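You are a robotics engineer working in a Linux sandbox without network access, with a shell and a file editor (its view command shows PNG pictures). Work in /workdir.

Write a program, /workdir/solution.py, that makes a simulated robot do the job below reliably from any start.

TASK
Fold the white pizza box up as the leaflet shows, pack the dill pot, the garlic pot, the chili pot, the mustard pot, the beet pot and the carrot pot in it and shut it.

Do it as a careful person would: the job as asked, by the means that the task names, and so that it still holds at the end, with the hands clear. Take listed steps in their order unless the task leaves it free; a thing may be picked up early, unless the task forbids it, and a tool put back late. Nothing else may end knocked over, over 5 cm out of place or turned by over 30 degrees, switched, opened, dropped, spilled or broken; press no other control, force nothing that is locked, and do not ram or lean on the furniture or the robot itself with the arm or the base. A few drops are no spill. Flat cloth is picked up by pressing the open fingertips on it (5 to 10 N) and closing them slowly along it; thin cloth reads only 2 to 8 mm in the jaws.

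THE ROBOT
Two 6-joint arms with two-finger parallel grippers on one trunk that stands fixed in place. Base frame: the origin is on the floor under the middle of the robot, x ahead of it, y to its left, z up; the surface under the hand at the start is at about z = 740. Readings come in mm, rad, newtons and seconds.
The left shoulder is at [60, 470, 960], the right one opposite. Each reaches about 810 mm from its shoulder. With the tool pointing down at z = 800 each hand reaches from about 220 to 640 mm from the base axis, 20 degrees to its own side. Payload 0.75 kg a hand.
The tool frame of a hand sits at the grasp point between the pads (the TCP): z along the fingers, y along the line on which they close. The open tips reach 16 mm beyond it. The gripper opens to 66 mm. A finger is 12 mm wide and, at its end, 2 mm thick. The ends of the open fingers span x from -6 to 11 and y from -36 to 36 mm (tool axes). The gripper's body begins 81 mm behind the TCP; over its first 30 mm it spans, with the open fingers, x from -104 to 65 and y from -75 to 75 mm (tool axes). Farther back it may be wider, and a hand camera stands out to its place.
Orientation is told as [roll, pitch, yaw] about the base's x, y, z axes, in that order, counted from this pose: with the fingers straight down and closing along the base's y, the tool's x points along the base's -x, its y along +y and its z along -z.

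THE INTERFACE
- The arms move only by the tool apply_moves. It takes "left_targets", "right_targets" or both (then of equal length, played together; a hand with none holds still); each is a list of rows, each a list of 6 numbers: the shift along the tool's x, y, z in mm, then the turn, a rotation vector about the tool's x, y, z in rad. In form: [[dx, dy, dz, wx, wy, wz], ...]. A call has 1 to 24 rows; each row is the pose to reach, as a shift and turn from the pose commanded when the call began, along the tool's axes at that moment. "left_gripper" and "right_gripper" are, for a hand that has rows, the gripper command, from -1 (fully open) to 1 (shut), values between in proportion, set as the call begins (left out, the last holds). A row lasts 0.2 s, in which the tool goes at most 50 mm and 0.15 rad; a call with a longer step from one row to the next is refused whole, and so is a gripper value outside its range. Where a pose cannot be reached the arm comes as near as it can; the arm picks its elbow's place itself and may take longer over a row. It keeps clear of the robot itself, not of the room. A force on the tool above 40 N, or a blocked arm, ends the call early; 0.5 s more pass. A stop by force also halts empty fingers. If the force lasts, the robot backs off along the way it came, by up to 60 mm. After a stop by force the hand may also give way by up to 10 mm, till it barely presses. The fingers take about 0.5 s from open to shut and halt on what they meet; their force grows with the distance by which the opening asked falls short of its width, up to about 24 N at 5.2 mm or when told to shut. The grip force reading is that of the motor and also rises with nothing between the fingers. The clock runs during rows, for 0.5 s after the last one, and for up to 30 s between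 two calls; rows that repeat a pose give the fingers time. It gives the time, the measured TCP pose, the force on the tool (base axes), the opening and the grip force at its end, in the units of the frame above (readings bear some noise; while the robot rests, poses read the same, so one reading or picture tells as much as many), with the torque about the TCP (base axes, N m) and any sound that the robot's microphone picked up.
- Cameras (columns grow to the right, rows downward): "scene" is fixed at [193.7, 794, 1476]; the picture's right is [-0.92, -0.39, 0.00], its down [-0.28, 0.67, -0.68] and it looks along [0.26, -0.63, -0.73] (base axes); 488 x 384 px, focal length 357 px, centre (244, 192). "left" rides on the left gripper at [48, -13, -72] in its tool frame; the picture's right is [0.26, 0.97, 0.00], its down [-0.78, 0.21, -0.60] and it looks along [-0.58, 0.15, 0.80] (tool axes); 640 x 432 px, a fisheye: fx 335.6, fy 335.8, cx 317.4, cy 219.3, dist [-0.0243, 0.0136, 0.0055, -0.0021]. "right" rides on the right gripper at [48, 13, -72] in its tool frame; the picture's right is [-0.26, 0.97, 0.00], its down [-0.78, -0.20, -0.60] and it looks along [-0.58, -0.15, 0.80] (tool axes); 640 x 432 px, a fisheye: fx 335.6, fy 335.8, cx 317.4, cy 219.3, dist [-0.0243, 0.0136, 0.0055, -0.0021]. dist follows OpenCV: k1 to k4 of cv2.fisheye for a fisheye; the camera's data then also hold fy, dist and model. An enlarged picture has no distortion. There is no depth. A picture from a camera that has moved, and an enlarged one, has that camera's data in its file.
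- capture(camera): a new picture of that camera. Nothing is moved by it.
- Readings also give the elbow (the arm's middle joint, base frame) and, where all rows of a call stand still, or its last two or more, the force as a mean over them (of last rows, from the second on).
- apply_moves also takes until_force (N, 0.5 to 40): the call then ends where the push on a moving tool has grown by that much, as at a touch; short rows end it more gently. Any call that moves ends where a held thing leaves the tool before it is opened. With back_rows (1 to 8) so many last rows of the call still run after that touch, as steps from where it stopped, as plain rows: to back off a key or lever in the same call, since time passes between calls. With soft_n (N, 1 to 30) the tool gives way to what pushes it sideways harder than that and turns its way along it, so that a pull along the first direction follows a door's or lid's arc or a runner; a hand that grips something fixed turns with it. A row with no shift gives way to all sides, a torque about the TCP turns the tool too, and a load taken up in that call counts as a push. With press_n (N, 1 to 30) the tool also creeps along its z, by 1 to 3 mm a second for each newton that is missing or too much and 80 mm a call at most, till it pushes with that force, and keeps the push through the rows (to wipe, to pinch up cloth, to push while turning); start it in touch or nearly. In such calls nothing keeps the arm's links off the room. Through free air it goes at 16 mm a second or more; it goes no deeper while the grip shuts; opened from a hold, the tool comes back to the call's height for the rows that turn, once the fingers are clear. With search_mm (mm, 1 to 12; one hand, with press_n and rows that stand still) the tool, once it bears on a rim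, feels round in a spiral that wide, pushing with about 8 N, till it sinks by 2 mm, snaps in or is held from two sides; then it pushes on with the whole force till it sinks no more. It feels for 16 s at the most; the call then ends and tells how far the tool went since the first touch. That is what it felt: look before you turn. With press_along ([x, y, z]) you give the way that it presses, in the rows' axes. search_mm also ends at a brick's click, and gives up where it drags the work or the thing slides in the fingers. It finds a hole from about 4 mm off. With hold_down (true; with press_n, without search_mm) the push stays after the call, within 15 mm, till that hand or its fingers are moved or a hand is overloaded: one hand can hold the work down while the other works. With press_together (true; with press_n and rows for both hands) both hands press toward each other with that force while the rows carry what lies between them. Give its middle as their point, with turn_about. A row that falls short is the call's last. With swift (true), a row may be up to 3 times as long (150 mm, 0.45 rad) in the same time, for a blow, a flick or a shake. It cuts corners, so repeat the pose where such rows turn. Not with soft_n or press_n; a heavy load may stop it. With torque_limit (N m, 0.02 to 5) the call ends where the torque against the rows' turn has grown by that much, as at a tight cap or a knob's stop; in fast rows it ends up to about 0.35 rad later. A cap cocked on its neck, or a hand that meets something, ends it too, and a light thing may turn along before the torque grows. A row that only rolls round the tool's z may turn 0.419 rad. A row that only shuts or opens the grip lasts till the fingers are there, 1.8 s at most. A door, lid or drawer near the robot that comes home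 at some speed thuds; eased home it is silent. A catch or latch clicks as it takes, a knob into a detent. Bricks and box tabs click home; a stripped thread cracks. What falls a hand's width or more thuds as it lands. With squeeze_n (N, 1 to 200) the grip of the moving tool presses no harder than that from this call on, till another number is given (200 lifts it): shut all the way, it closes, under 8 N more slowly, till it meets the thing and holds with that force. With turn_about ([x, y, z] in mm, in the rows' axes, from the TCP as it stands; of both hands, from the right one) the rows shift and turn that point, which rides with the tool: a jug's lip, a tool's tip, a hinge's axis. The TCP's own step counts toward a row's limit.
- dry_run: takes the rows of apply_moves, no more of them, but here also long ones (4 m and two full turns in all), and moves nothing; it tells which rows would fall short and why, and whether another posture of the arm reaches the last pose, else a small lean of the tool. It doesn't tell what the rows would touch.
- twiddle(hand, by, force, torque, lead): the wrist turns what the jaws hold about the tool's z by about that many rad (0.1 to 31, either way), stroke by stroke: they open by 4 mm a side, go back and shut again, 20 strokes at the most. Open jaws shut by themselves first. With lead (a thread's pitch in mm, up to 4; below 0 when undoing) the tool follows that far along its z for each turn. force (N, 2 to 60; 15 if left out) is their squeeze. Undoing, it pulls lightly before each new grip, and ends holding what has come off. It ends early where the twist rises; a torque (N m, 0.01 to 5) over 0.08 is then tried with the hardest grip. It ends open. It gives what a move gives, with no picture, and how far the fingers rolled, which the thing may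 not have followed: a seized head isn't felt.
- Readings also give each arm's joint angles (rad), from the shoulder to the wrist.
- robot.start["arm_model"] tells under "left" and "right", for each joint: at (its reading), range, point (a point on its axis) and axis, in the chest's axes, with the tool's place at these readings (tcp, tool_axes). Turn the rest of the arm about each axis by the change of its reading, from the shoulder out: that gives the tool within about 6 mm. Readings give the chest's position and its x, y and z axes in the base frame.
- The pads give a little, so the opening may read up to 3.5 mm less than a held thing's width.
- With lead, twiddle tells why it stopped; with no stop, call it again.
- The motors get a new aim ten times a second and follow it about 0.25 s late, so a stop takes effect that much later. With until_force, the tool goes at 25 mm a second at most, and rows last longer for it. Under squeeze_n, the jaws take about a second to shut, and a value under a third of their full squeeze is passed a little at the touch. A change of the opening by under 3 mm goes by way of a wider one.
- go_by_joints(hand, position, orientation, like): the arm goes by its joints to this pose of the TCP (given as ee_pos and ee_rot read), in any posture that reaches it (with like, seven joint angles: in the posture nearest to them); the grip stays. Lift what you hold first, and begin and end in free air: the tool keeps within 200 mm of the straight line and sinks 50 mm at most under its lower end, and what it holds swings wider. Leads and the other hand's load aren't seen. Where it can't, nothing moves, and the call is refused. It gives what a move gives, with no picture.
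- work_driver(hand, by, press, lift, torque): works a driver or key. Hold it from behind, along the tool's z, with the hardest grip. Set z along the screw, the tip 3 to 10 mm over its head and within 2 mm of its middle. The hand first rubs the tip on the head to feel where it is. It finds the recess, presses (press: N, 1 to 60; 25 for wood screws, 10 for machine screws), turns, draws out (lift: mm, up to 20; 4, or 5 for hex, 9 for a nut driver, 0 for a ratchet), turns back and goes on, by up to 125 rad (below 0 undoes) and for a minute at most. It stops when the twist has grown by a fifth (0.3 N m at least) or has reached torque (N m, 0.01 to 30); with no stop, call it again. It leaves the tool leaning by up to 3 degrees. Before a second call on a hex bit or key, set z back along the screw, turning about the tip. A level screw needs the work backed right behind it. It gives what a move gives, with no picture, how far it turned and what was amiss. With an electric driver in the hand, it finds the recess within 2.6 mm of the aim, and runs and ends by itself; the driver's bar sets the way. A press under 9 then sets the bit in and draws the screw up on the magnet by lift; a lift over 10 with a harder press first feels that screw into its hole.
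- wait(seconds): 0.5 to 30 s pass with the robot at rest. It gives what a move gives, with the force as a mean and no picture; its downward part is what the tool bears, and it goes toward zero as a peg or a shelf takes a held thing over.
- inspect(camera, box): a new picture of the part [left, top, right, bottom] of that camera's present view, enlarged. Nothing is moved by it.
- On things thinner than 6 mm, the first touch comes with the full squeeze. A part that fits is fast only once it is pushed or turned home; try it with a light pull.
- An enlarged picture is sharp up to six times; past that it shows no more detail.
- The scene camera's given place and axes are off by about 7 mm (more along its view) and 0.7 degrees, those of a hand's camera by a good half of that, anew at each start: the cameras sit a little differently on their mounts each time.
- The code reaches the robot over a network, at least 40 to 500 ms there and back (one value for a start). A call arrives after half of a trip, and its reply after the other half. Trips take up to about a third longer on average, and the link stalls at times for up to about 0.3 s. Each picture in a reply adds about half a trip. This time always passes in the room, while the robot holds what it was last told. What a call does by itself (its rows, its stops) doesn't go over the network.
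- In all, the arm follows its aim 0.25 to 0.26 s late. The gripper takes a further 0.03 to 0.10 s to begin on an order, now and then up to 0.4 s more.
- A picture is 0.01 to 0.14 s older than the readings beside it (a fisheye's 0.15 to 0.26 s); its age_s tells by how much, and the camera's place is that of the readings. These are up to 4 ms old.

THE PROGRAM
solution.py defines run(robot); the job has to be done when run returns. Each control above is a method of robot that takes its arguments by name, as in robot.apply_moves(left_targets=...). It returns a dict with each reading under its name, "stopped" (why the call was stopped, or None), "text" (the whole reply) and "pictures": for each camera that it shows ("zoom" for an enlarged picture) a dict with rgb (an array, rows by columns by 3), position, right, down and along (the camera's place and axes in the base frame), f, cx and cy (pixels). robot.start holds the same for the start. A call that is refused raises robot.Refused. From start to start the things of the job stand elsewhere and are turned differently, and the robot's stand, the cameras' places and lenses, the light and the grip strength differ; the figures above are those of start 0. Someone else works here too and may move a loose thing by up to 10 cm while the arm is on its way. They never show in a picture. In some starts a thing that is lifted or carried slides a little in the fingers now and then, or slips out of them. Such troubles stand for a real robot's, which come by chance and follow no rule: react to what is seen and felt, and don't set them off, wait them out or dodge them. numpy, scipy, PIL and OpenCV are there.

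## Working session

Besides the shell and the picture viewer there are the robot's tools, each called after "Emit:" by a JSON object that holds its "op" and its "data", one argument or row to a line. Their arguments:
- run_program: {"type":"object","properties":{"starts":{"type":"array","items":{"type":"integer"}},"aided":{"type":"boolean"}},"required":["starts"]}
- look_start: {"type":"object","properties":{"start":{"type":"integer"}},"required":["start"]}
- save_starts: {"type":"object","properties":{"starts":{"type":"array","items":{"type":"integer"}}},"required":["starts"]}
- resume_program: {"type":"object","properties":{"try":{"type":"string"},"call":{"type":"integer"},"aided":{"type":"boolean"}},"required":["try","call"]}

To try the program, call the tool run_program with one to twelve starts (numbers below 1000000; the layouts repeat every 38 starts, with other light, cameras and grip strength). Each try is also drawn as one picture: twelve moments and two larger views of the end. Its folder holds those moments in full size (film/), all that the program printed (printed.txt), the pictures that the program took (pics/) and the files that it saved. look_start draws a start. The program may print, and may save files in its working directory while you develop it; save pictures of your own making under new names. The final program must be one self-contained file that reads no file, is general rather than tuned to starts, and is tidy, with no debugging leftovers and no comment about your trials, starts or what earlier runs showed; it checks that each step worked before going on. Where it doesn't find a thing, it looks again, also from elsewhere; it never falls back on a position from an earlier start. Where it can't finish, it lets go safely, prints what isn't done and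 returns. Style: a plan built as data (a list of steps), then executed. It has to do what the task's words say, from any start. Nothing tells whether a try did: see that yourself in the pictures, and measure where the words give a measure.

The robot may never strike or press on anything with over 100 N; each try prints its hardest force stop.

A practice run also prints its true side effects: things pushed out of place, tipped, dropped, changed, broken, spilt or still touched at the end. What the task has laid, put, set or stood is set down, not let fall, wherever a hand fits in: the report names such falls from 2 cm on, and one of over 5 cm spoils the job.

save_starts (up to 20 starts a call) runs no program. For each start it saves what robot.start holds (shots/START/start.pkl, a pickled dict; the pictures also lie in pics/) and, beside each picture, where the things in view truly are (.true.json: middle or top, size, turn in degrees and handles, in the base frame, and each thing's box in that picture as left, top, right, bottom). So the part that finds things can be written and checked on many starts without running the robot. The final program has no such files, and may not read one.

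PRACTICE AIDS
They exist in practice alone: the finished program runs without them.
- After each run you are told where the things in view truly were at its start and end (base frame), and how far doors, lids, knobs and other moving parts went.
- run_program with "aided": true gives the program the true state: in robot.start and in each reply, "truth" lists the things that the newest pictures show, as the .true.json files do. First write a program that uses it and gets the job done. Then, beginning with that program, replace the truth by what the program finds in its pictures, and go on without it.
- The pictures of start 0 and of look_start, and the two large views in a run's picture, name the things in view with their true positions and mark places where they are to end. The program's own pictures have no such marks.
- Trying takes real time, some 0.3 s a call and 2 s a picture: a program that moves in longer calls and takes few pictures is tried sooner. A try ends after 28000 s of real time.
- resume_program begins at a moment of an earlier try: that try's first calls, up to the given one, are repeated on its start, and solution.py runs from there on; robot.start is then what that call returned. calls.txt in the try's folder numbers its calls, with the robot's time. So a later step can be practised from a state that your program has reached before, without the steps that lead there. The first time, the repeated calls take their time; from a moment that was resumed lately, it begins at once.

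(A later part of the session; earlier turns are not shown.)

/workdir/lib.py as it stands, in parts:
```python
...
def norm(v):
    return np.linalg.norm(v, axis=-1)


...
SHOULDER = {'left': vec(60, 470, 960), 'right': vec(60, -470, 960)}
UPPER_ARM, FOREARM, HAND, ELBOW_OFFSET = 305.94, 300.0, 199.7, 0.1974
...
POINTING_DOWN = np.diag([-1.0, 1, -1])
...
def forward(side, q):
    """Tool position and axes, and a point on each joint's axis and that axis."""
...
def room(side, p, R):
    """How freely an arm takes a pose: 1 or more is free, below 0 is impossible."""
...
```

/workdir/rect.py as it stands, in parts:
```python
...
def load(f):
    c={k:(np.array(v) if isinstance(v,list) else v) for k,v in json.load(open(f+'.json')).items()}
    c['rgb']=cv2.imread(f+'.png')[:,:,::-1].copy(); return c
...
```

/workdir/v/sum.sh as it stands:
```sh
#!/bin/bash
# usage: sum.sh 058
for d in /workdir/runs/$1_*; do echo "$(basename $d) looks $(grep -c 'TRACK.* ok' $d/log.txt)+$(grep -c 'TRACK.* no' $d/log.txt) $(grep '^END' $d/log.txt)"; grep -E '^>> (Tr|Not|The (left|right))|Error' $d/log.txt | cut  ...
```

```bash
cd /workdir; cat src/5_fold.py
```

```text
# ----------------------------------------------------------------------------------------------------------- folding

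class Site:
    """A hinge at which the left hand works. Its x axis points across the hinge, toward the flap.

    The inner finger is planted on the card and holds it down while the outer finger works the flap. A pose is given
    by the inner fingertip, the lean that lifts the outer finger, the jaws' width and a swivel about the vertical.
    """

    STROKE = (((-13, 0, 3), -3, 66), ((-13, 0, 3), 44, 45), ((-40, 0, 3), 30, 20), ((-13, 0, 90), 0, 66))

    def __init__(self, bot, hinge, facing, moved=(), keys=STROKE, flips=(1, -1)):
        self.bot, self.arm, self.box = bot, bot.left, bot.box
        self.hinge, self.facing, self.moved, self.keys, self.flips = hinge, facing, moved, keys, flips
        self.down = self.outward = self.swivel = 0
        self.spot = None
        self.home = self.box.centre.copy()
        self.choose_posture()

    def choose_posture(self):
        """Choose which finger is the inner one and how the tool tilts along the hinge."""
        self.origin, self.axes = self.box.at(*self.hinge), rot_z(self.box.yaw + self.facing)
        options = []
        for self.flip, self.tilt in product(self.flips, (0, 10, -10, 18, -18, 25, -25)):
            free = min(room('left', *self.pose(*key)) for key in self.keys)
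            roll = abs(inverse('left', *self.pose(*self.keys[0]))[5]) if free > 0 else 0
            options.append((min(free, 1) - abs(self.tilt) / 40 - roll / 30, free, self.flip, self.tilt))
        _, self.free, self.flip, self.tilt = max(options)

    def look(self, height=215):
        self.bot.look(self.hinge, self.moved, bearing(-self.pose(*self.keys[0])[1][:, 0]), height)
        self.choose_posture()

    def pose(self, tip, lean, width, swivel=None):
        m = self.axes @ rot_z(self.swivel if swivel is None else swivel) @ rot_y(-lean) @ rot_x(self.tilt)
        across, along = self.flip * m[:, 0], -m[:, 2]
        R = np.c_[np.cross(across, along), across, along]
        corner = 2 * max(0, sin(lean)) + 5.5 * abs(sin(self.tilt))
        return self.origin + self.axes @ vec(*tip) + corner * UP + m[:, 0] * width / 2 - R @ TIP, R

    def tip(self):
        return (self.arm.tip(-self.flip) - self.origin) @ self.axes

    def here(self, z=3):
        return vec(*self.tip()[:2], z)

    def lean(self):
        return np.degrees(np.arcsin(self.flip * self.arm.pose()[1][2, 1]))

    def holding(self):
        return self.arm.grip_force() > 5

    def press(self, tip, lean, width=None, rows=1, mode='track', again=True, pull=0, jaws=None, **options):
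        """Move while the inner finger presses down."""
        pose = self.pose(tip, lean, self.arm.opening() if width is None else width)
        for _ in range(3):
            push = pull - self.down * UP - self.outward * self.axes[:, 0]
            stop = self.arm.go(*[pose] * rows, width=jaws, mode=mode, push=push, finger=-self.flip, **options)
            if not stop or not again:
                return stop
            mode = 'fresh'
            self.down *= .75 if 'force' in stop else 1
        return stop

    def regulate(self, force, gain=.4):
        """Bring the push toward the force wanted."""
        if not self.bot.last['stopped']:
            self.down += gain * (force - self.arm.pressing())
        self.down = np.clip(self.down, force - 9, force + 6)

    def slide_jaws(self, lean, width, force, step=7):
        """Move the outer finger while the inner one stays planted."""
        start = self.arm.opening()
        if abs(width - start) < 3.2:  # the gripper would go there by way of a wider opening
            return
        for w in np.linspace(start, width, max(1, int(np.ceil(abs(width - start) / step))) + 1)[1:]:
            self.regulate(force, .3)
            self.press(self.spot, lean, w, jaws=w)

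    def hover(self, tip, lean, width, z=80):
        self.arm.rise(min(z, 80))
        self.arm.swing(*self.pose((tip[0], tip[1], z), lean, width), width=width, squeeze_n=200)

    def plant(self, tip, lean, width, force=9):
        self.spot, self.down, self.outward = vec(*tip), 0, 0
        self.arm.to(self.pose(self.spot + 5 * UP, lean, width), step=15, width=width, squeeze_n=200)
        self.arm.go(self.pose(tip, lean, width), step=2)
        self.down = .45 * force
        self.press(tip, lean, width, mode='hold')
        if self.tip()[2] > 11:
            raise Trouble('the finger did not come down on the card')

    def leave(self, *way):
        """Lift off through poses given from the planted spot."""
        self.down = 0
        self.arm.go(*[self.pose(self.spot + shift, lean, width) for shift, lean, width in way])

    def stroke(self, angle, inset, width):
        """Squeeze the flap's edge and lean, which breaks its crease.

        Returns True if the edge slid up the outer finger instead; the inner finger then stays planted.
        """
        arm = self.arm
        self.plant((-inset, 0, 3), -2.5, width)
        self.regulate(10)
        self.press((.5 - inset, 0, 3), -2.5, width - 6, 3, 'hold', jaws=width - 12, squeeze_n=7)
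        width, tip = arm.opening(), self.here()
        self.down, self.outward = 18, 4
        arm.go(self.pose(tip, -4.4, width), self.pose(tip, -2.4, width), mode='track', finger=-self.flip,
               push=-self.down * UP - self.outward * self.axes[:, 0])
        self.outward = 7
        self.regulate(22)
        self.press(tip, -2.4, width, 3, 'hold', jaws=width - 20, squeeze_n=16)
        if angle > 14 and arm.opening() < width - 14:
            self.spot, self.down, self.outward = self.here(), min(self.down, 18), 0
            return True
        for lean in (4, 14, 24, 34, 44):
            self.regulate(22)
            if not self.press(self.here(), lean, again=False, turn=.06) and not self.holding():
                break
        if self.holding():
            self.bot.wait(8)
        self.release()
        return False

    def release(self):
        """Open, draw the box back to where it lay and lift off."""
        back = self.spot + (self.home - self.box.centre) @ self.axes
        self.spot, self.down, self.outward, lean = self.here(), min(self.down, 8), 0, self.lean()
        self.press(self.spot, lean, mode='hold')
        self.slide_jaws(lean, 66, 9, 30)
        way = (back - self.here()) * [1, 1, 0]
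        if norm(way) > 5:
            self.regulate(9)
            self.press(self.here() + way * min(1, 28 / norm(way)), lean, 66, mode='fresh', step=12,
                       pull=3 * self.axes @ way / norm(way))
        self.spot = self.here()
        self.leave(((0, 0, 12), lean, 66), ((8, 0, 55), 0, 66))

    def lift_flap(self, length):
        """Get the outer finger behind the flap, with the inner one planted at the hinge."""
        for _ in range(8):
            angle = self.box.total(*self.moved)
            width = min(66, length * cos(max(0, angle - 6)) + 18)
            self.hover((-13, 0), -3, width, 70)
            if angle > 38:
                self.plant((-10, 0, 3), -1, width, 25)
                self.down = 18
                self.slide_jaws(0, width - 14, 18)
                return
            if self.stroke(angle, 13, width):
                return
            self.look()
        raise Trouble('the flap does not come up')

    def clamp(self, most):
        """Pinch the flap upright and lean it inward."""
        self.press(self.spot, -2, squeeze_n=200)
        if self.arm.opening() > 30:
            self.slide_jaws(-2, 26, 17, 10)
        self.press(self.spot, 8)
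        self.slide_jaws(8, 3, 17, 10)
        self.press(self.spot, 8, 2, 2, 'hold', jaws=0)
        for lean in (.6 * most, most):
            self.regulate(16)
            self.press(self.spot, lean, 2, turn=.08)
        self.bot.wait(5)
        self.down = 12
        self.press(self.spot, 4, 2)
        self.slide_jaws(4, 50, 9, 25)
        self.leave(((0, 0, 5), 4, 50))

    def overbend(self, length, angle):
        """Bend the standing flap well past upright, so that it springs back only to about upright."""
        def width_for(inset):
            return (inset * sin(angle) + 1.5 + 1.5 * cos(angle)) / sin(angle - 28)

        inset = min(40, 59 - length * cos(self.box.total(*self.moved)))
        self.hover((-inset, 0), 1, 66, 70)
        self.plant((-inset, 0, 3), 1, 66, 25)
        self.down = 20
        self.slide_jaws(3, inset + 12, 20, 12)
        self.press(self.spot, 28, turn=.08)
        self.slide_jaws(28, width_for(inset) + 6, 20)
        inset = -self.tip()[0]
        self.slide_jaws(28, width_for(inset) + 1, 20)
        self.bot.wait(15)
        self.down = 15
        self.slide_jaws(28, inset + 8, 14, 8)
        self.press(self.spot, 8)
        self.slide_jaws(8, 66, 8, 20)
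        self.leave(((0, 0, 77), 8, 66))


Flap = namedtuple('Flap', 'hinge facing length hinges bend stands lean', defaults=(42,))
FLAPS = {'left side': Flap((-86.5, 0), 180, 47.9, ('left side',), 152, 80),
         'right side': Flap((86.5, 0), 0, 47.9, ('right side',), 152, 80),
         'inner wall': Flap((0, -144), -90, 47.5, ('wall top', 'inner wall'), 150, 76),
         'left lid wing': Flap((-82.3, 240), 180, 39.5, ('left lid wing',), 155, 87),
         'right lid wing': Flap((82.3, 240), 0, 39.5, ('right lid wing',), 155, 87),
         'lid flap': Flap((0, 311), 90, 42.3, ('lid flap',), 132, 60)}


def flap_site(bot, name):
    flap = FLAPS[name]
    return Site(bot, flap.hinge, flap.facing, flap.hinges)


def stand_flap(bot, name):
    """Fold a flat flap up so that it stays up."""
    flap, site = FLAPS[name], flap_site(bot, name)
    site.look()
    if bot.box.total(*flap.hinges) < 56:
        site.lift_flap(flap.length)
        site.clamp(flap.lean)
        site.look()
    for more in (0, 5, 10):
        angle = bot.box.total(*flap.hinges)
        if not 50 < angle < flap.stands:
            break
        if settle_box(bot):
            site.look()
        site.overbend(flap.length, flap.bend + more)
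        site.look()
    return bot.box.total(*flap.hinges) > flap.stands - 4


def work_pose(bot, reach=372, farthest=225, nearest=None):
    """Where both hands work well on a box that extends this far toward the lid's end."""
    y = min(max(bot.box.centre[1], nearest or bot.clear_from), bot.free_to - reach, farthest)
    x = np.interp(y, (105, 165, 225), (374, 403, 415))
    return vec(x, y, bot.box.centre[2]), np.interp(y, (105, 165), (-12, -6))


def drag_blank(bot, goal):
    """Press on the flat base and draw it along."""
    site = Site(bot, (0, 20), -90, keys=(((0, 0, 3), 3, 20),))
    site.hover((0, 0), 3, 20)
    site.plant((0, 0, 3), 3, 20)
    site.regulate(8)
    way = goal - bot.box.centre
    site.press(site.spot + way @ site.axes, 3, 20, mode='fresh', step=12, pull=3 * way / norm(way))
    site.spot = site.here()
    site.leave(((0, 0, 77), 3, 20))
    bot.box.centre = goal
    bot.look()


def move_box(bot, goal, yaw):
    """Pinch a standing side wall and slide the box to a pose."""
    box, arm = bot.box, bot.left
    options = []
    for (name, m), along, heading, tilt in product(SIDES.items(), (0, -45, 45), (90, -90), (0, 12, -12, 24, -24)):
        if box.angle[name] > 60:
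            held = vec(m * (86.5 + 24 * cos(box.angle[name])), along, 25)
            way = []
            for u in (0, .5, 1):
                turned = box.yaw + u * (yaw - box.yaw)
                R = tool(turned + heading, tilt)
                way.append((box.centre + u * (goal - box.centre) + rot_z(turned) @ held - R @ TIP, R))
            free = min(room('left', p + lift * UP, R) for p, R in way for lift in (0, 60))
            rolls = [inverse('left', *pose)[5] for pose in way] if free > 0 else [0]
            if np.ptp(rolls) < 3:
                options.append((min(free, 1) - abs(tilt) / 60 - abs(along) / 200 - abs(rolls[0]) / 30, way))
    way = max(options, key=lambda option: option[0])[1]
    p, R = way[0]
    arm.rise(75)
    arm.swing(p + 55 * UP, R, width=44, squeeze_n=200)
    arm.to(way[0], step=15, within=1.5)
    arm.jaws(0, 4)
    if not 1 < arm.opening() < 8:
        raise Trouble('the side wall is not in the fingers')
    stop = arm.go(*[(p + UP, R) for p, R in way[1:]], step=12, turn=.06)
    if not stop:
        arm.to(way[-1], within=2, tries=1)
        box.centre, box.yaw = goal, yaw
    arm.jaws(30)
    bot.look(height=330 if box.total(*COVER) > 10 else 215)
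    if norm(goal - box.centre) > 20 or abs(yaw - box.yaw) > 8:
        raise Trouble('the box did not follow the hand')


def settle_box(bot, *limits):
    """Bring the box to its work pose, once a side wall stands. Returns whether it was moved."""
    box, (goal, yaw) = bot.box, work_pose(bot, *limits)
    if max(box.angle[name] for name in SIDES) < 60 or (norm(goal - box.centre) < 17 and abs(yaw - box.yaw) < 6):
        return False
    move_box(bot, goal, yaw)
    return True


def raise_flap(bot, name):
    settle_box(bot)
    return stand_flap(bot, name)


def raise_side(bot):
    """Stand up the side wall that is easier to reach among those still down."""
    settle_box(bot)
    todo = [name for name in SIDES if name not in bot.finished]
    name = max(todo, key=lambda n: min(flap_site(bot, n).free, 1.5) - abs(flap_site(bot, n).tilt) / 20)
    if flap_site(bot, name).free < .7 and len(todo) == 2:
        drag_blank(bot, work_pose(bot)[0])
    if stand_flap(bot, name):
        bot.finished.add(name)
    return name in bot.finished


# Each pass plants the inner finger, then sweeps the outer one round it behind the ear. Points count from the ear's
# hinge, along the unfolded ear and inward; the sweep is given as (angle of the ear, distance from its hinge).
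EarPass = namedtuple('EarPass', 'below plant start sweep unwind seconds')
EAR_PASSES = [EarPass(36, (7, 48), (24, -15.8), ((0, 22), (18, 25), (38, 36), (58, 45), (75, 48)), 0, 8),
              EarPass(66, (-23, 23), (40, 5), ((55, 26), (80, 26), (105, 29), (127, 32)), -28, 8),
              EarPass(77, (-41, 27), (25, 25), ((90, 32), (112, 35), (128, 38), (139, 41)), -8, 15)]
# The back ears have to stay square, or the back wall jams under them.
SQUARE_PASS = EarPass(86, (-45, 16), (20, 22), ((90, 24), (112, 25), (130, 28), (143, 33), (150, 38)), 0, 15)


def ear_site(bot, side, end, ear_pass):
    """The site of a pass at an ear, where its finger is planted, and the swivel and width along its sweep."""
    m, n = SIDES[f'{side} side'], 1 if end == 'back' else -1
    outer = [vec(*ear_pass.start, 0)] + [r * level(e) + 1.5 * level(e - 90) for e, r in ear_pass.sweep]
    sweep = [(m * n * bearing(d), min(66, norm(d))) for d in outer - vec(*ear_pass.plant, 0)]
    spot = vec(ear_pass.plant[0], m * n * ear_pass.plant[1], 3)
    keys = [(spot, 2, width, swivel) for swivel, width in sweep]
    return Site(bot, (m * 86.5, n * 88.2), 90 * n, (f'{side} {end} ear',), keys), spot, sweep


def fold_ear(bot, side, end):
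    """Swing an ear in, past square, so that it stays in."""
< truncated lines 332-386 >
...e."""
    box, arm = site.box, site.arm
    for _ in range(6):
        ridge, edge = on_inner_wall(box, 0)[0], on_inner_wall(box, 47)[0]
        if box.angle['front wall'] > 38:
            x = max(ridge - 61, min(ridge + edge - 66, -28) / 2)
            site.hover((x, 0), -2.5, 66, 100)
            arm.go(site.pose((x, 0, 12), -2.5, 66), step=15)
            site.plant((x, 0, 3), 0, 66, 25)
            site.down = 16
            break
        inset = min(14, 63 - max(ridge + 1, edge - 5))
        site.hover((8 - inset, 0), -2.5, 66, 95)
        arm.go(site.pose((8 - inset, 0, 45), -2.5, 66), site.pose((-inset, 0, 12), -2.5, 66), step=15)
        if site.stroke(box.angle['front wall'], inset, 66):
            break
        arm.rise(95)
        site.look()
    else:
        raise Trouble('the front wall does not come up')
    site.press(site.spot, -2, squeeze_n=200)
    width = 32.4 + .73 * (90 - angle) - .819 * site.spot[0]
    site.slide_jaws(-2, min(width, arm.opening()), 16)
    site.press(site.spot, 40, turn=.08)
    site.slide_jaws(40, width, 16)


def raise_front(bot):
    """Fold the front wall up against the ears."""
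    settle_box(bot)
    site = Site(bot, (0, -91.7), -90, FRONT)
    site.look()
    prop_front(site, 96)
    bot.wait(10)
    site.slide_jaws(40, 66, 9, 12)
    site.leave(((-45, 0, 55), 40, 66), ((-25, 0, 100), 10, 66))
    site.look()
    return bot.box.angle['front wall'] > 42


class Hold:
    """The right hand's shut fingertips, which press on the box and keep it still while the left hand works."""

    def __init__(self, bot, poses, force, left_poses, card=None):
        """Take the pose that is freest and keeps farthest from the left hand and from the card."""
        self.arm, self.push = bot.right, 0
        left = np.concatenate([balls('left', *pose, 50) for pose in left_poses])
        options = []
        for p, R in poses:
            if room('right', p, R) > .1 and min(room('right', p + 45 * UP, R), room('right', *self.above(p, R))) > .25:
                q = inverse('right', p, R)
                aim = forward('right', q + strain('right', q, -force * UP))[:2]
                margins = [room('right', p, R), room('right', *aim) + .3]
                if min(margins) > 0:
                    body = balls('right', p, R)
                    margins.append((min(gap(left, body), gap(left, balls('right', *aim)) + 10) - 8) / 24)
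                    margins.append(2 if card is None else (gap(card, body) + 2) / 10)
                    options.append((min(margins) + np.minimum(margins, 2).mean() / 5, p, R))
        if not options:
            raise Trouble('the right hand cannot reach the box')
        self.pose = p, R = max(options, key=lambda option: option[0])[1:]
        self.arm.swing(*self.above(p, R), width=0, squeeze_n=200)
        self.arm.to((p + 45 * UP, R), (p + 16 * UP, R), step=20, within=1.2, tries=3)
        self.arm.go((p + 3 * UP, R), step=3)

    @staticmethod
    def above(p, R):
        return p + 60 * UP - 40 * R[:, 2], R

    @classmethod
    def on_front(cls, bot, places, height, force, left_poses):
        """The fingers lie nearly level across the top of the front wall."""
        box, poses = bot.box, []
        for x, turn, (tilt, spin) in product(places, range(-40, 1, 10), ((62, 60), (56, 90), (62, -60), (62, 120))):
            R = tool(box.yaw + 90 + turn, tilt, spin)
            poses.append((box.at(x, -78, height) - R @ TIP, R))
        return cls(bot, poses, force, left_poses)

    @classmethod
    def on_base(cls, bot, force, left_poses, card):
        box, poses = bot.box, []
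        for y, turn, tilt, spin in product((-26, -34), (-30, -15, 0), (18, 24, 30, 36), (0, 90, 135, 180, -135, -90)):
            R = tool(box.yaw + 90 + turn, tilt, spin)
            poses.append((box.at(-35, y, 3) - R @ TIP, R))
        return cls(bot, poses, force, left_poses, card)

    def press(self, force):
        """Bring the downward push to about this force."""
        for _ in range(5):
            missing = force - self.arm.pressing()
            if self.push and abs(missing) < 3.5:
                return
            self.push = np.clip(self.push + np.clip(.75 * missing, -15, 9), 2, force + 4)
            if self.arm.go(self.pose, mode='hold', push=-self.push * UP):
                self.push *= .7
                self.arm.go(self.pose, push=-self.push * UP)
                return
            if self.arm.pose()[0][2] < self.pose[0][2] - 14:
                self.arm.bot.misses += 1
                self.leave()
                raise Trouble('the right hand has missed the box')

    def leave(self, *way):
        """Ease off and draw back; `way` gives steps as (up, back along the fingers)."""
        self.arm.go(self.pose, mode='hold')
        p, R = self.arm.pose()
        way = way or ((12, 0), (45, 0))
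        if self.arm.go(*[(p + up * UP - back * R[:, 2], R) for up, back in way], self.above(p, R), step=20):
            self.arm.go(self.above(p, R), step=20)
        self.arm.park()


# The inner fingertip (x, z), the lean and the jaws' width: out from under the inner wall and onto it; then round it.
ROLL_OVER = [(-18, 10, 40, 66), (-40, 10, 25, 66), (-57, 14, 0, 66), (-58, 94, 0, 66)]
ROLL_DOWN = [(-30, 90, 0, 48), (-30, 50, 0, 44), (-33, 37, 0, 40), (-32, 36, 0, 35)]
ROLL_PINCH = [(-30, 28, 0, 31), (-27, 20, 0, 26), (-22, 15, 0, 21), (-18, 13, 0, 15), (-13, 12, 0, 10)]
# The right hand's push and the jaws' width. The pinch brings the tabs over their slots; eased, it lets them sink.
SEATING = [(19, 9), (31, 9), (31, 0), (31, 9), (31, 13), (12, 0), (26, 0), (26, 14), (34, 0), (34, 9), (34, 13),
           (12, 0), (12, 14), (33, 14)]
ROLLED = {'front wall': 90, 'wall top': 82, 'inner wall': 98, 'left front ear': 90, 'right front ear': 90}


def front_locked(bot):
    """Whether the tabs have clicked and the front wall stays upright; loose card would spring back."""
    locked = abs(bot.box.angle['front wall'] - 90) < 7 and (bot.clicks > 0 or bot.retries > 1)
    bot.fixed = ROLLED if locked else {}
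    bot.box.angle.update(bot.fixed)
    return locked


def roll_front(bot):
    """Roll the inner wall over the ears and press its tabs home."""
    if front_locked(bot):
        return True
    settle_box(bot)
    straighten_sides(bot)
    box, arm = bot.box, bot.left
    keys = [((x, 0, z), lean, width) for x, z, lean, width in ROLL_OVER + ROLL_DOWN[::2] + ROLL_PINCH[-1:]]
    site = Site(bot, (48, -91.7), -90, FRONT, keys + [((-20, 0, 100), -3, 66)], flips=(-1,))
    site.look()
    prop_front(site, 84)
    box.angle['front wall'], bot.clicks = 86, 0
    hold = Hold.on_front(bot, (-64, -52), 55, 28, [site.pose(*key) for key in keys])
    hold.press(16)
    site.slide_jaws(40, 66, 9, 15)
    arm.go(*[site.pose((x, 0, z), lean, width) for x, z, lean, width in ROLL_OVER], step=15)
    for x, z, lean, width in ROLL_DOWN:
        arm.go(*[site.pose((x, 0, z), lean, width)] * 2, step=6, width=width)
    hold.press(12)
    for x, z, lean, width in ROLL_PINCH:
        site.down = 7
        site.press((x, 0, z), lean, width, 2, jaws=width)
        if site.tip()[2] > z + 18:
            raise Trouble('the inner wall does not fold down')
    arm.jaws(0)
    if not 6 < arm.opening() < 13:
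        raise Trouble('the inner wall is not in the fingers')
    for force, width in SEATING:
        if bot.clicks:
            break
        hold.press(force)
        arm.jaws(width, squeeze_n=16 if width else 200)
    if bot.clicks:
        arm.jaws(14)
        hold.press(32)
        bot.wait(8)
    box.angle.update(ROLLED)
    hold.leave()
    width = 30 if bot.clicks else 66
    site.spot = site.here(site.tip()[2])
    arm.go(*[site.pose(site.spot + [-.7 * (width - 15), 0, 2], 0, width)] * 3, width=width, squeeze_n=200)
    site.leave(((-.7 * (width - 15), 0, 90), 0, width))
    site.look()
    return front_locked(bot)


LID_BEND = 124


class Lid(Site):
    """The back wall and the lid, which swing about the back wall's hinge from 0 (flat) to 180 (shut)."""

    RAISING = ((220, 0, 15), 0, 3), ((165, 0, 30), -20, 66), ((108, 0, 200), 50, 3), ((-145, 0, 195), -20, 66)
    SHUTTING = ((60, 0, 190), -20, 66), ((-145, 0, 195), -20, 66), ((-167, 0, 59), 32, 37), ((-175, 0, 55), -10, 24)

    def __init__(self, bot, keys, across=0):
        super().__init__(bot, (across, 91.6), 90, COVER, keys)

    def angle(self):
        back, lid = self.box.angle['back wall'], self.box.total(*COVER)
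        x, _, z = 48.5 * rising(back) + 171 * rising(lid)
        return lid if back > 80 else np.degrees(np.arctan2(z, x))

    def look(self, height=370):
        self.bot.left.rise(height - 110)
        heading = bearing(-self.pose(*self.keys[0])[1][:, 0])
        pic = self.bot.look((0, 110 if self.angle() < 150 else 0), COVER, heading, height)
        self.choose_posture()
        return pic

    def is_shut(self):
        """Look at the lid. While a pot shows, it has sprung open, whatever its outline suggests."""
        pic = self.look()
        if self.angle() > 150 and any(in_box(self.box, p) for p in find_pots(pic, self.box).values()):
            self.box.angle.update({'back wall': 46, 'lid': 46, 'lid flap': 74})
            self.look()
            return False
        return self.box.total(*COVER) > 175

    @staticmethod
    def corner(angle):
        """Where the lid meets its flap."""
        return 1.5 * UP + 48.5 * rising(min(angle, 90)) + 171 * rising(angle)

    def pinching(self, angle):
        """The pose that holds the lid by its flap."""
        lean = max(0, angle - 7)
        return self.pose(self.corner(angle) + 13 * rising(lean + 90) - [1, 0, 0], lean, 2)

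    def pushing(self, angle, lean=-20, width=66, inward=0, away=0):
        """The pose with the outer finger behind the lid, just short of the corner."""
        along, short = max(angle, 70), np.interp(angle, (70, 120), (22, 30)) + inward
        tip = self.corner(angle) - short * rising(along) + (1.5 + away) * rising(along - 90)
        tip[2] = max(tip[2], 4)
        return self.pose(tip - width * rising(lean), lean, width)

    def height(self):
        """How high the outer finger rests on the lid."""
        return self.arm.tip(self.flip)[2] - self.origin[2]

    def push_to(self, end):
        """Come down behind the lid and swing it forward."""
        start = min(self.angle(), 85)
        p, R = self.pushing(start, away=8)
        self.arm.swing(p - 70 * R[:, 2], R, width=66, squeeze_n=200)
        self.arm.to((p, R), step=15, within=2, tries=2)
        if self.arm.go(*[self.pushing(a) for a in np.arange(start, end, 5)], self.pushing(end), step=12):
            raise Trouble('the lid does not swing')

    def push_through(self, keys):
        for angle, lean, width, *inward in keys:
            way = [self.pushing(angle, lean, width, *inward)] * 2
            stop = self.arm.go(*way, step=6, width=width)
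            if stop and ('force' in stop or self.arm.go(*way, step=6, width=width)):
                raise Trouble('the lid does not go down')

    def tuck(self, inward):
        """Bend the flap and lower the lid. Returns False if the flap comes to stand on the front wall."""
        self.push_through(tucking(inward))
        if self.height() > 81.5 + self.bot.retries / 2:
            return False
        self.push_through(TUCK_RELEASE)
        return self.height() < 79 + self.bot.retries / 2


def raise_lid(bot):
    """Break the back wall's and the lid's creases, so that the lid stands open."""
    settle_box(bot, 350, 150)
    box, arm, lid = bot.box, bot.left, Lid(bot, Lid.RAISING)
    if box.total(*COVER) < 4:
        bot.look(FLAPS['lid flap'].hinge)
        lid.choose_posture()
    card = box.bent(COVER, (90, LID_BEND - 90)).balls()
    hold = Hold.on_base(bot, 22, [lid.pinching(58), lid.pushing(LID_BEND)], card)
    hold.press(22)
    if box.total(*COVER) < 4:
        inside_flap = lid.corner(0) + [-13, 0, 13]
        lid.hover(inside_flap, 0, 48, 75)
        arm.to(lid.pose(inside_flap, 0, 48), step=15, within=1.5)
        arm.to(lid.pose(inside_flap, 0, 28), step=6, width=28)
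        arm.go(*[lid.pinching(0)] * 3, width=0)
        if not 1 < arm.opening() < 7:
            raise Trouble('the lid flap is not in the fingers')
        hold.press(22)
        if arm.go(*[lid.pinching(a) for a in range(4, 59, 6)], step=15):
            raise Trouble('the lid does not lift')
        bot.wait(6)
        arm.go(*[lid.pinching(a) for a in (50, 42, 34, 28)], step=15)
        arm.jaws(40)
        p, R = arm.pose()
        arm.go((p - 55 * R[:, 2], R), width=66)
        box.angle.update({'back wall': 16, 'lid': 0})
        lid.look()
    hold.press(22)
    lid.push_to(LID_BEND)
    bot.wait(20)
    arm.go(*[lid.pushing(a) for a in range(LID_BEND - 5, 49, -5)], step=12)
    p, R = arm.pose()
    arm.go((p - 70 * R[:, 2], R), step=12)
    box.angle.update({'back wall': 42, 'lid': 15})
    hold.leave()
    lid.look()
    return box.angle['back wall'] > 37 - 6 * bot.retries


# The lid's angle, the lean and the jaws' width. The outer finger brings the lid down; the inner one tucks its flap in.
SHUT_DOWN = [(138, -14, 66), (145, -7, 66), (152, 0, 66)]
TUCK_RELEASE = [(170.5, 10, 42), (170.5, -10, 44)]


def tucking(inward):
    """The rest of the way; the fingers reach this much farther in while they bend the flap."""
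    return [(162, 12, 66), (161, 16, 56), (161, 22, 44)] + [(angle, 35, 32, inward) for angle in (161, 165, 168, 170)]


def shut_lid(bot):
    """Swing the lid down, tuck its flaps inside the walls and press it home."""
    arm, lid, hold = bot.left, Lid(bot, Lid.SHUTTING, 35), None
    if lid.is_shut():
        return True
    if lid.angle() < 140:  # else the lid is already in the way of the right hand
        if settle_box(bot, 300, 225, 205):
            lid.look()
        way = [lid.pushing(*key) for key in SHUT_DOWN + tucking(4) + TUCK_RELEASE]
        corner = -77.5 + 5 * bot.misses - 2 * bot.retries  # farther in after a miss, else farther from the flap
        hold = Hold.on_front(bot, (corner,), 50, 16, way)
        hold.press(16)
    lid.push_to(130)
    if hold:
        hold.press(16)
    lid.push_through(SHUT_DOWN)
    if not any(lid.tuck(inward) for inward in (4, 7, 10)):
        raise Trouble('the lid flap stands on the front wall')
    if hold:
        hold.leave((4, 6), (8, 30))
    arm.go(lid.pushing(173, -10, 44), step=6, width=44)
    if lid.height() > 75:
        raise Trouble('the lid flap does not go inside the front wall')
    arm.go(*[lid.pushing(angle, -10, 44) for angle in (177, 180)], step=6)
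    arm.go(*[lid.pushing(180, -10, 44)] * 2, mode='hold', push=-8 * UP, finger=lid.flip)
    bot.wait(20)
    p, R = arm.pose()
    for z in (3, 8, 16, 30, 60, 120):
        arm.go((p + z * UP, R), step=6)
    bot.box.angle.update({'back wall': 88, 'lid': 93, 'lid flap': 88})
    if not lid.is_shut():
        return False
    bot.wait(20)
    return lid.is_shut()
```

```bash
cd /workdir; cat > /tmp/s97.py <<'E'
import pickle,sys,numpy as np
sys.path.insert(0,'/workdir')
from lib import *
import glob,os
for S in sorted(int(os.path.basename(d)) for d in glob.glob('shots/*')):
    st=pickle.load(open(f'shots/{S}/start.pkl','rb'))
    out=[]
    for h in ('left','right'):
        p,R=np.array(st[h+'_ee_pos']),Rotation.from_euler('xyz',st[h+'_ee_rot']).as_matrix()@POINTING_DOWN
        d=norm(p-R[:,2]*HAND-SHOULDER[h]); q=np.delete(st[h+'_joint angles'],2)
        out.append(f"{h[0]} {p.round()} d={d:.0f} q2={q[2]:.2f} room={room(h,p,R):.2f} err={norm(forward(h,q)[0]-p):.1f}")
    print(S,*out, st['chest position'])
E
python /tmp/s97.py
```

```text
0 l [325. 136. 988.] d=486 q2=1.48 room=3.87 err=0.5 r [ 276.  -84. 1054.] d=533 q2=1.19 room=2.29 err=0.9 [-0.0, -0.1, 960.0]
1 l [352.   9. 979.] d=591 q2=0.64 room=0.36 err=1.1 r [ 380. -293. 1040.] d=463 q2=1.60 room=4.50 err=0.5 [-0.0, -0.0, 960.1]
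2 l [ 269.  105. 1066.] d=522 q2=1.26 room=2.66 err=0.5 r [ 314. -160. 1066.] d=506 q2=1.36 room=3.19 err=0.5 [0.1, 0.1, 960.0]
3 l [ 277.   82. 1049.] d=534 q2=1.18 room=2.28 err=0.5 r [ 430. -259.  969.] d=477 q2=1.52 room=4.17 err=1.2 [-0.0, 0.1, 960.0]
4 l [ 328.  130. 1008.] d=502 q2=1.38 room=3.32 err=0.7 r [ 350. -228. 1052.] d=480 q2=1.51 room=4.08 err=0.3 [-0.1, 0.1, 960.3]
5 l [ 326.  137. 1043.] d=514 q2=1.31 room=2.93 err=0.7 r [ 274.  -90. 1061.] d=532 q2=1.19 room=2.31 err=0.5 [0.1, -0.0, 959.9]
6 l [ 362.  207. 1019.] d=479 q2=1.51 room=4.08 err=0.8 r [340. -91. 983.] d=524 q2=1.25 room=2.59 err=0.5 [0.3, -0.0, 960.1]
7 l [ 434.  350. 1053.] d=492 q2=1.44 room=3.67 err=0.4 r [ 337. -100.  983.] d=516 q2=1.30 room=2.87 err=0.6 [0.2, 0.1, 960.1]
8 l [ 345.   70. 1009.] d=554 q2=1.03 room=1.61 err=0.6 r [ 364. -205.  993.] d=468 q2=1.57 room=4.47 err=0.6 [0.2, -0.1, 960.2]
9 l [ 322.  145. 1050.] d=511 q2=1.33 room=3.03 err=0.6 r [339. -98. 978.] d=516 q2=1.30 room=2.86 err=0.3 [0.2, 0.1, 960.0]
10 l [ 335.  110. 1012.] d=521 q2=1.26 room=2.70 err=0.6 r [ 306. -177. 1063.] d=489 q2=1.46 room=3.75 err=0.5 [0.0, -0.1, 960.0]
11 l [ 349.   45. 1000.] d=570 q2=0.89 room=1.06 err=0.3 r [ 363. -206. 1006.] d=474 q2=1.54 room=4.28 err=0.7 [0.1, -0.1, 960.1]
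12 l [ 319.  151. 1041.] d=500 q2=1.40 room=3.40 err=0.7 r [ 328. -130.  989.] d=491 q2=1.45 room=3.68 err=0.5 [0.0, -0.0, 960.0]
13 l [ 332.  122. 1040.] d=525 q2=1.24 room=2.55 err=0.5 r [ 360. -255. 1015.] d=451 q2=1.66 room=5.02 err=0.2 [-0.1, 0.2, 959.9]
14 l [351.  19. 971.] d=580 q2=0.78 room=0.73 err=0.6 r [ 390. -306. 1047.] d=469 q2=1.57 room=4.33 err=0.5 [0.0, -0.2, 960.0]
15 l [373. 187. 968.] d=473 q2=1.54 room=4.29 err=0.5 r [ 335. -108. 1039.] d=536 q2=1.16 room=2.18 err=0.9 [0.0, -0.1, 960.0]
16 l [ 374.  186. 1018.] d=498 q2=1.41 room=3.46 err=0.3 r [ 268. -108. 1072.] d=523 q2=1.25 room=2.62 err=0.6 [-0.0, 0.0, 960.0]
17 l [ 283.   54. 1066.] d=566 q2=0.93 room=1.19 err=0.9 r [ 417. -310. 1047.] d=487 q2=1.47 room=3.83 err=0.3 [0.0, -0.2, 960.0]
18 l [342.  84. 975.] d=527 q2=1.23 room=2.51 err=0.7 r [ 443. -231.  970.] d=500 q2=1.40 room=3.38 err=0.6 [0.0, -0.2, 960.0]
19 l [ 381.  316. 1019.] d=442 q2=1.70 room=5.02 err=0.6 r [ 351.  -34. 1003.] d=581 q2=0.77 room=0.70 err=0.4 [0.0, 0.1, 959.9]
20 l [375. 183. 980.] d=482 q2=1.50 room=4.00 err=1.0 r [ 326. -134. 1039.] d=514 q2=1.31 room=2.94 err=0.4 [-0.1, 0.1, 960.1]
21 l [ 342.  240. 1065.] d=477 q2=1.52 room=3.97 err=0.5 r [347. -61. 992.] d=553 q2=1.04 room=1.62 err=0.3 [0.0, -0.1, 960.0]
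22 l [ 326.  136. 1021.] d=503 q2=1.38 room=3.28 err=0.7 r [ 319. -150. 1050.] d=506 q2=1.36 room=3.20 err=0.6 [0.0, -0.0, 959.9]
23 l [ 330.  126. 1027.] d=515 q2=1.31 room=2.90 err=0.8 r [ 356. -218. 1024.] d=472 q2=1.55 room=4.34 err=0.3 [-0.1, -0.1, 960.0]
24 l [ 348.   54. 1033.] d=578 q2=0.81 room=0.81 err=0.5 r [ 467. -309.  988.] d=496 q2=1.42 room=3.52 err=0.2 [0.0, 0.1, 960.0]
25 l [ 282.   62. 1069.] d=560 q2=0.97 room=1.38 err=1.0 r [ 383. -265. 1052.] d=483 q2=1.49 room=3.95 err=0.3 [-0.1, -0.1, 959.8]
26 l [ 269.  106. 1068.] d=522 q2=1.26 room=2.66 err=0.5 r [ 360. -210. 1030.] d=481 q2=1.50 room=4.02 err=0.8 [-0.1, -0.0, 960.1]
27 l [ 345.   72. 1001.] d=548 q2=1.07 room=1.79 err=0.8 r [ 348. -231. 1073.] d=490 q2=1.46 room=3.73 err=0.6 [-0.0, 0.1, 959.9]
28 l [ 406.  301. 1063.] d=492 q2=1.45 room=3.68 err=0.4 r [ 333. -114. 1010.] d=516 q2=1.29 room=2.85 err=0.5 [0.1, -0.0, 959.9]
29 l [ 365.  202. 1027.] d=488 q2=1.46 room=3.79 err=0.2 r [ 327. -132. 1047.] d=520 q2=1.27 room=2.72 err=0.5 [0.1, -0.0, 960.1]
30 l [ 335.  110. 1041.] d=536 q2=1.17 room=2.21 err=0.8 r [ 329. -127. 1022.] d=511 q2=1.33 room=3.02 err=0.5 [-0.1, -0.0, 959.9]
31 l [348.  55. 990.] d=558 q2=0.99 room=1.45 err=0.8 r [ 369. -344.  997.] d=411 q2=1.84 room=5.57 err=0.8 [-0.0, -0.2, 959.9]
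32 l [337. 103. 983.] d=514 q2=1.31 room=2.94 err=0.9 r [ 318. -154. 1047.] d=501 q2=1.39 room=3.36 err=0.6 [0.1, 0.1, 960.1]
33 l [ 361.  210. 1037.] d=487 q2=1.47 room=3.83 err=0.6 r [ 326. -134.  998.] d=493 q2=1.44 room=3.64 err=0.2 [-0.0, -0.2, 960.1]
34 l [ 274.   91. 1064.] d=533 q2=1.18 room=2.29 err=0.7 r [ 354. -220.  993.] d=454 q2=1.64 room=4.95 err=0.8 [-0.1, 0.2, 959.9]
35 l [ 347.   61. 1021.] d=567 q2=0.92 room=1.18 err=0.7 r [ 416. -263.  980.] d=469 q2=1.57 room=4.42 err=0.2 [-0.2, -0.1, 960.0]
36 l [395. 256. 998.] d=466 q2=1.58 room=4.54 err=0.3 r [ 329. -127. 1028.] d=514 q2=1.31 room=2.92 err=0.7 [0.1, -0.0, 959.9]
37 l [ 365.  203. 1010.] d=478 q2=1.52 room=4.12 err=0.7 r [340. -89. 976.] d=523 q2=1.25 room=2.64 err=0.8 [0.0, -0.1, 960.0]
97 l [440. 370. 984.] d=455 q2=1.64 room=4.91 err=1.3 r [ 288.   -3. 1066.] d=606 q2=0.27 room=-0.22 err=0.5 [0.2, 0.2, 960.0]
```

```bash
cd /workdir; cat /tmp/sub.py; grep -n "inverse(" src/*.py; v/sum.sh 063; cat v/seg.sh
```

```text
def sub(p,*pairs):
    p='/workdir/'+p; s=open(p).read()
    for a,b in pairs:
        assert s.count(a)==1,(p,a,s.count(a))
        s=s.replace(a,b)
    open(p,'w').write(s)
src/1_base.py:124:def inverse(side, p, R):
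src/1_base.py:142:    q = inverse(side, p, R) if reach > 0 else None
src/1_base.py:158:    elbow, wrist = forward(side, inverse(side, p, R))[2][2:4]
src/4_arms.py:35:        told, solved = np.delete(self.value('joint angles'), 2), inverse(self.side, *self.reading())
src/4_arms.py:47:        q = inverse(self.side, p + inward * np.clip(1 - (UPPER_ARM + FOREARM - 1.5) / norm(inward), 0, .01), R)
src/4_arms.py:114:        command = inverse(self.side, *self.command)
src/4_arms.py:130:            command = inverse(self.side, *self.command)
src/4_arms.py:208:        pic.joints = inverse(self.side, pic.p - R @ at, R)
src/5_fold.py:27:            roll = abs(inverse('left', *self.pose(*self.keys[0]))[5]) if free > 0 else 0
src/5_fold.py:263:            rolls = [inverse('left', *pose)[5] for pose in way] if free > 0 else [0]
src/5_fold.py:436:                q = inverse('right', p, R)
src/6_pots.py:71:                merit = min(free, 1) + min(clear, 16) / 8 - abs(inverse(side, p, R)[5]) / 6 - crowded / 6
063_start85 looks 90+10 END 1843 t=2986 real 2610 fw=89 wt=88 iw=91 bw=88 l=95 lf=85 ls=90 lfe=90 lbe=89 llw=93 rs=90 rfe=90 rbe=90 rlw=89
      1 >> Trouble (fold up the other side wall): the finger did not come down on the card
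      1 >> Not yet done: fold up the other side wall
063_start88 looks 92+2 END 1920 t=3159 real 2918 fw=89 wt=87 iw=92 bw=88 l=95 lf=85 ls=91 lfe=90 lbe=90 llw=89 rs=91 rfe=90 rbe=90 rlw=90
      1 >> Trouble (shut the lid): the lid flap stands on the front wall
      1 >> Trouble (shut the lid): the right hand has missed the box
063_start89 looks 91+1 END 1796 t=3673 real 3190 fw=89 wt=92 iw=88 bw=88 l=95 lf=85 ls=90 lfe=90 lbe=89 llw=92 rs=90 rfe=90 rbe=89 rlw=97
063_start90 looks 91+1 END 1797 t=3037 real 2626 fw=89 wt=90 iw=89 bw=88 l=95 lf=85 ls=90 lfe=90 lbe=89 llw=92 rs=90 rfe=90 rbe=90 rlw=90
063_start91 looks 81+1 END 1627 t=2682 real 2342 fw=89 wt=89 iw=90 bw=88 l=94 lf=85 ls=90 lfe=90 lbe=90 llw=92 rs=90 rfe=90 rbe=90 rlw=91
063_start92 looks 88+2 END 1696 t=2806 real 2456 fw=89 wt=87 iw=92 bw=88 l=95 lf=85 ls=90 lfe=90 lbe=89 llw=91 rs=90 rfe=90 rbe=90 rlw=88
063_start93 looks 82+2 END 1689 t=2880 real 2503 fw=89 wt=88 iw=91 bw=88 l=95 lf=85 ls=90 lfe=90 lbe=90 llw=93 rs=90 rfe=90 rbe=90 rlw=90
063_start94 looks 89+2 END 1747 t=3198 real 2896 fw=89 wt=89 iw=90 bw=88 l=95 lf=85 ls=90 lfe=90 lbe=90 llw=92 rs=90 rfe=90 rbe=90 rlw=95
      1 >> Trouble (roll the inner wall over until its tabs click): the inner wall is not in the fingers
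063_start95 looks 86+1 END 1780 t=3216 real 2875 fw=89 wt=88 iw=91 bw=88 l=94 lf=86 ls=90 lfe=90 lbe=90 llw=90 rs=90 rfe=90 rbe=90 rlw=88
      1 >> Trouble (pack the six pots): the chili pot is not in the fingers
063_start96 looks 89+1 END 1755 t=2892 real 2542 fw=89 wt=88 iw=91 bw=88 l=94 lf=85 ls=90 lfe=90 lbe=89 llw=92 rs=90 rfe=90 rbe=89 rlw=91
063_start97 looks 0+0 END 1 t=0 real 1 
      1 TypeError: 'NoneType' object is not subscriptable
063_start98 looks 78+2 END 1593 t=3100 real 2594 fw=89 wt=88 iw=92 bw=88 l=95 lf=85 ls=90 lfe=90 lbe=90 llw=91 rs=90 rfe=90 rbe=90 rlw=89
#!/bin/bash
# seg.sh run pattern nlines
awk -v pat="$2" -v n="$3" '$0~"^== "pat{on=1} on{print; if(++c>=n) exit}' runs/$1/log.txt | sed -e 's/<[a-z_<]*:/:/' -e 's/ *$//' | cut -c1-170
```

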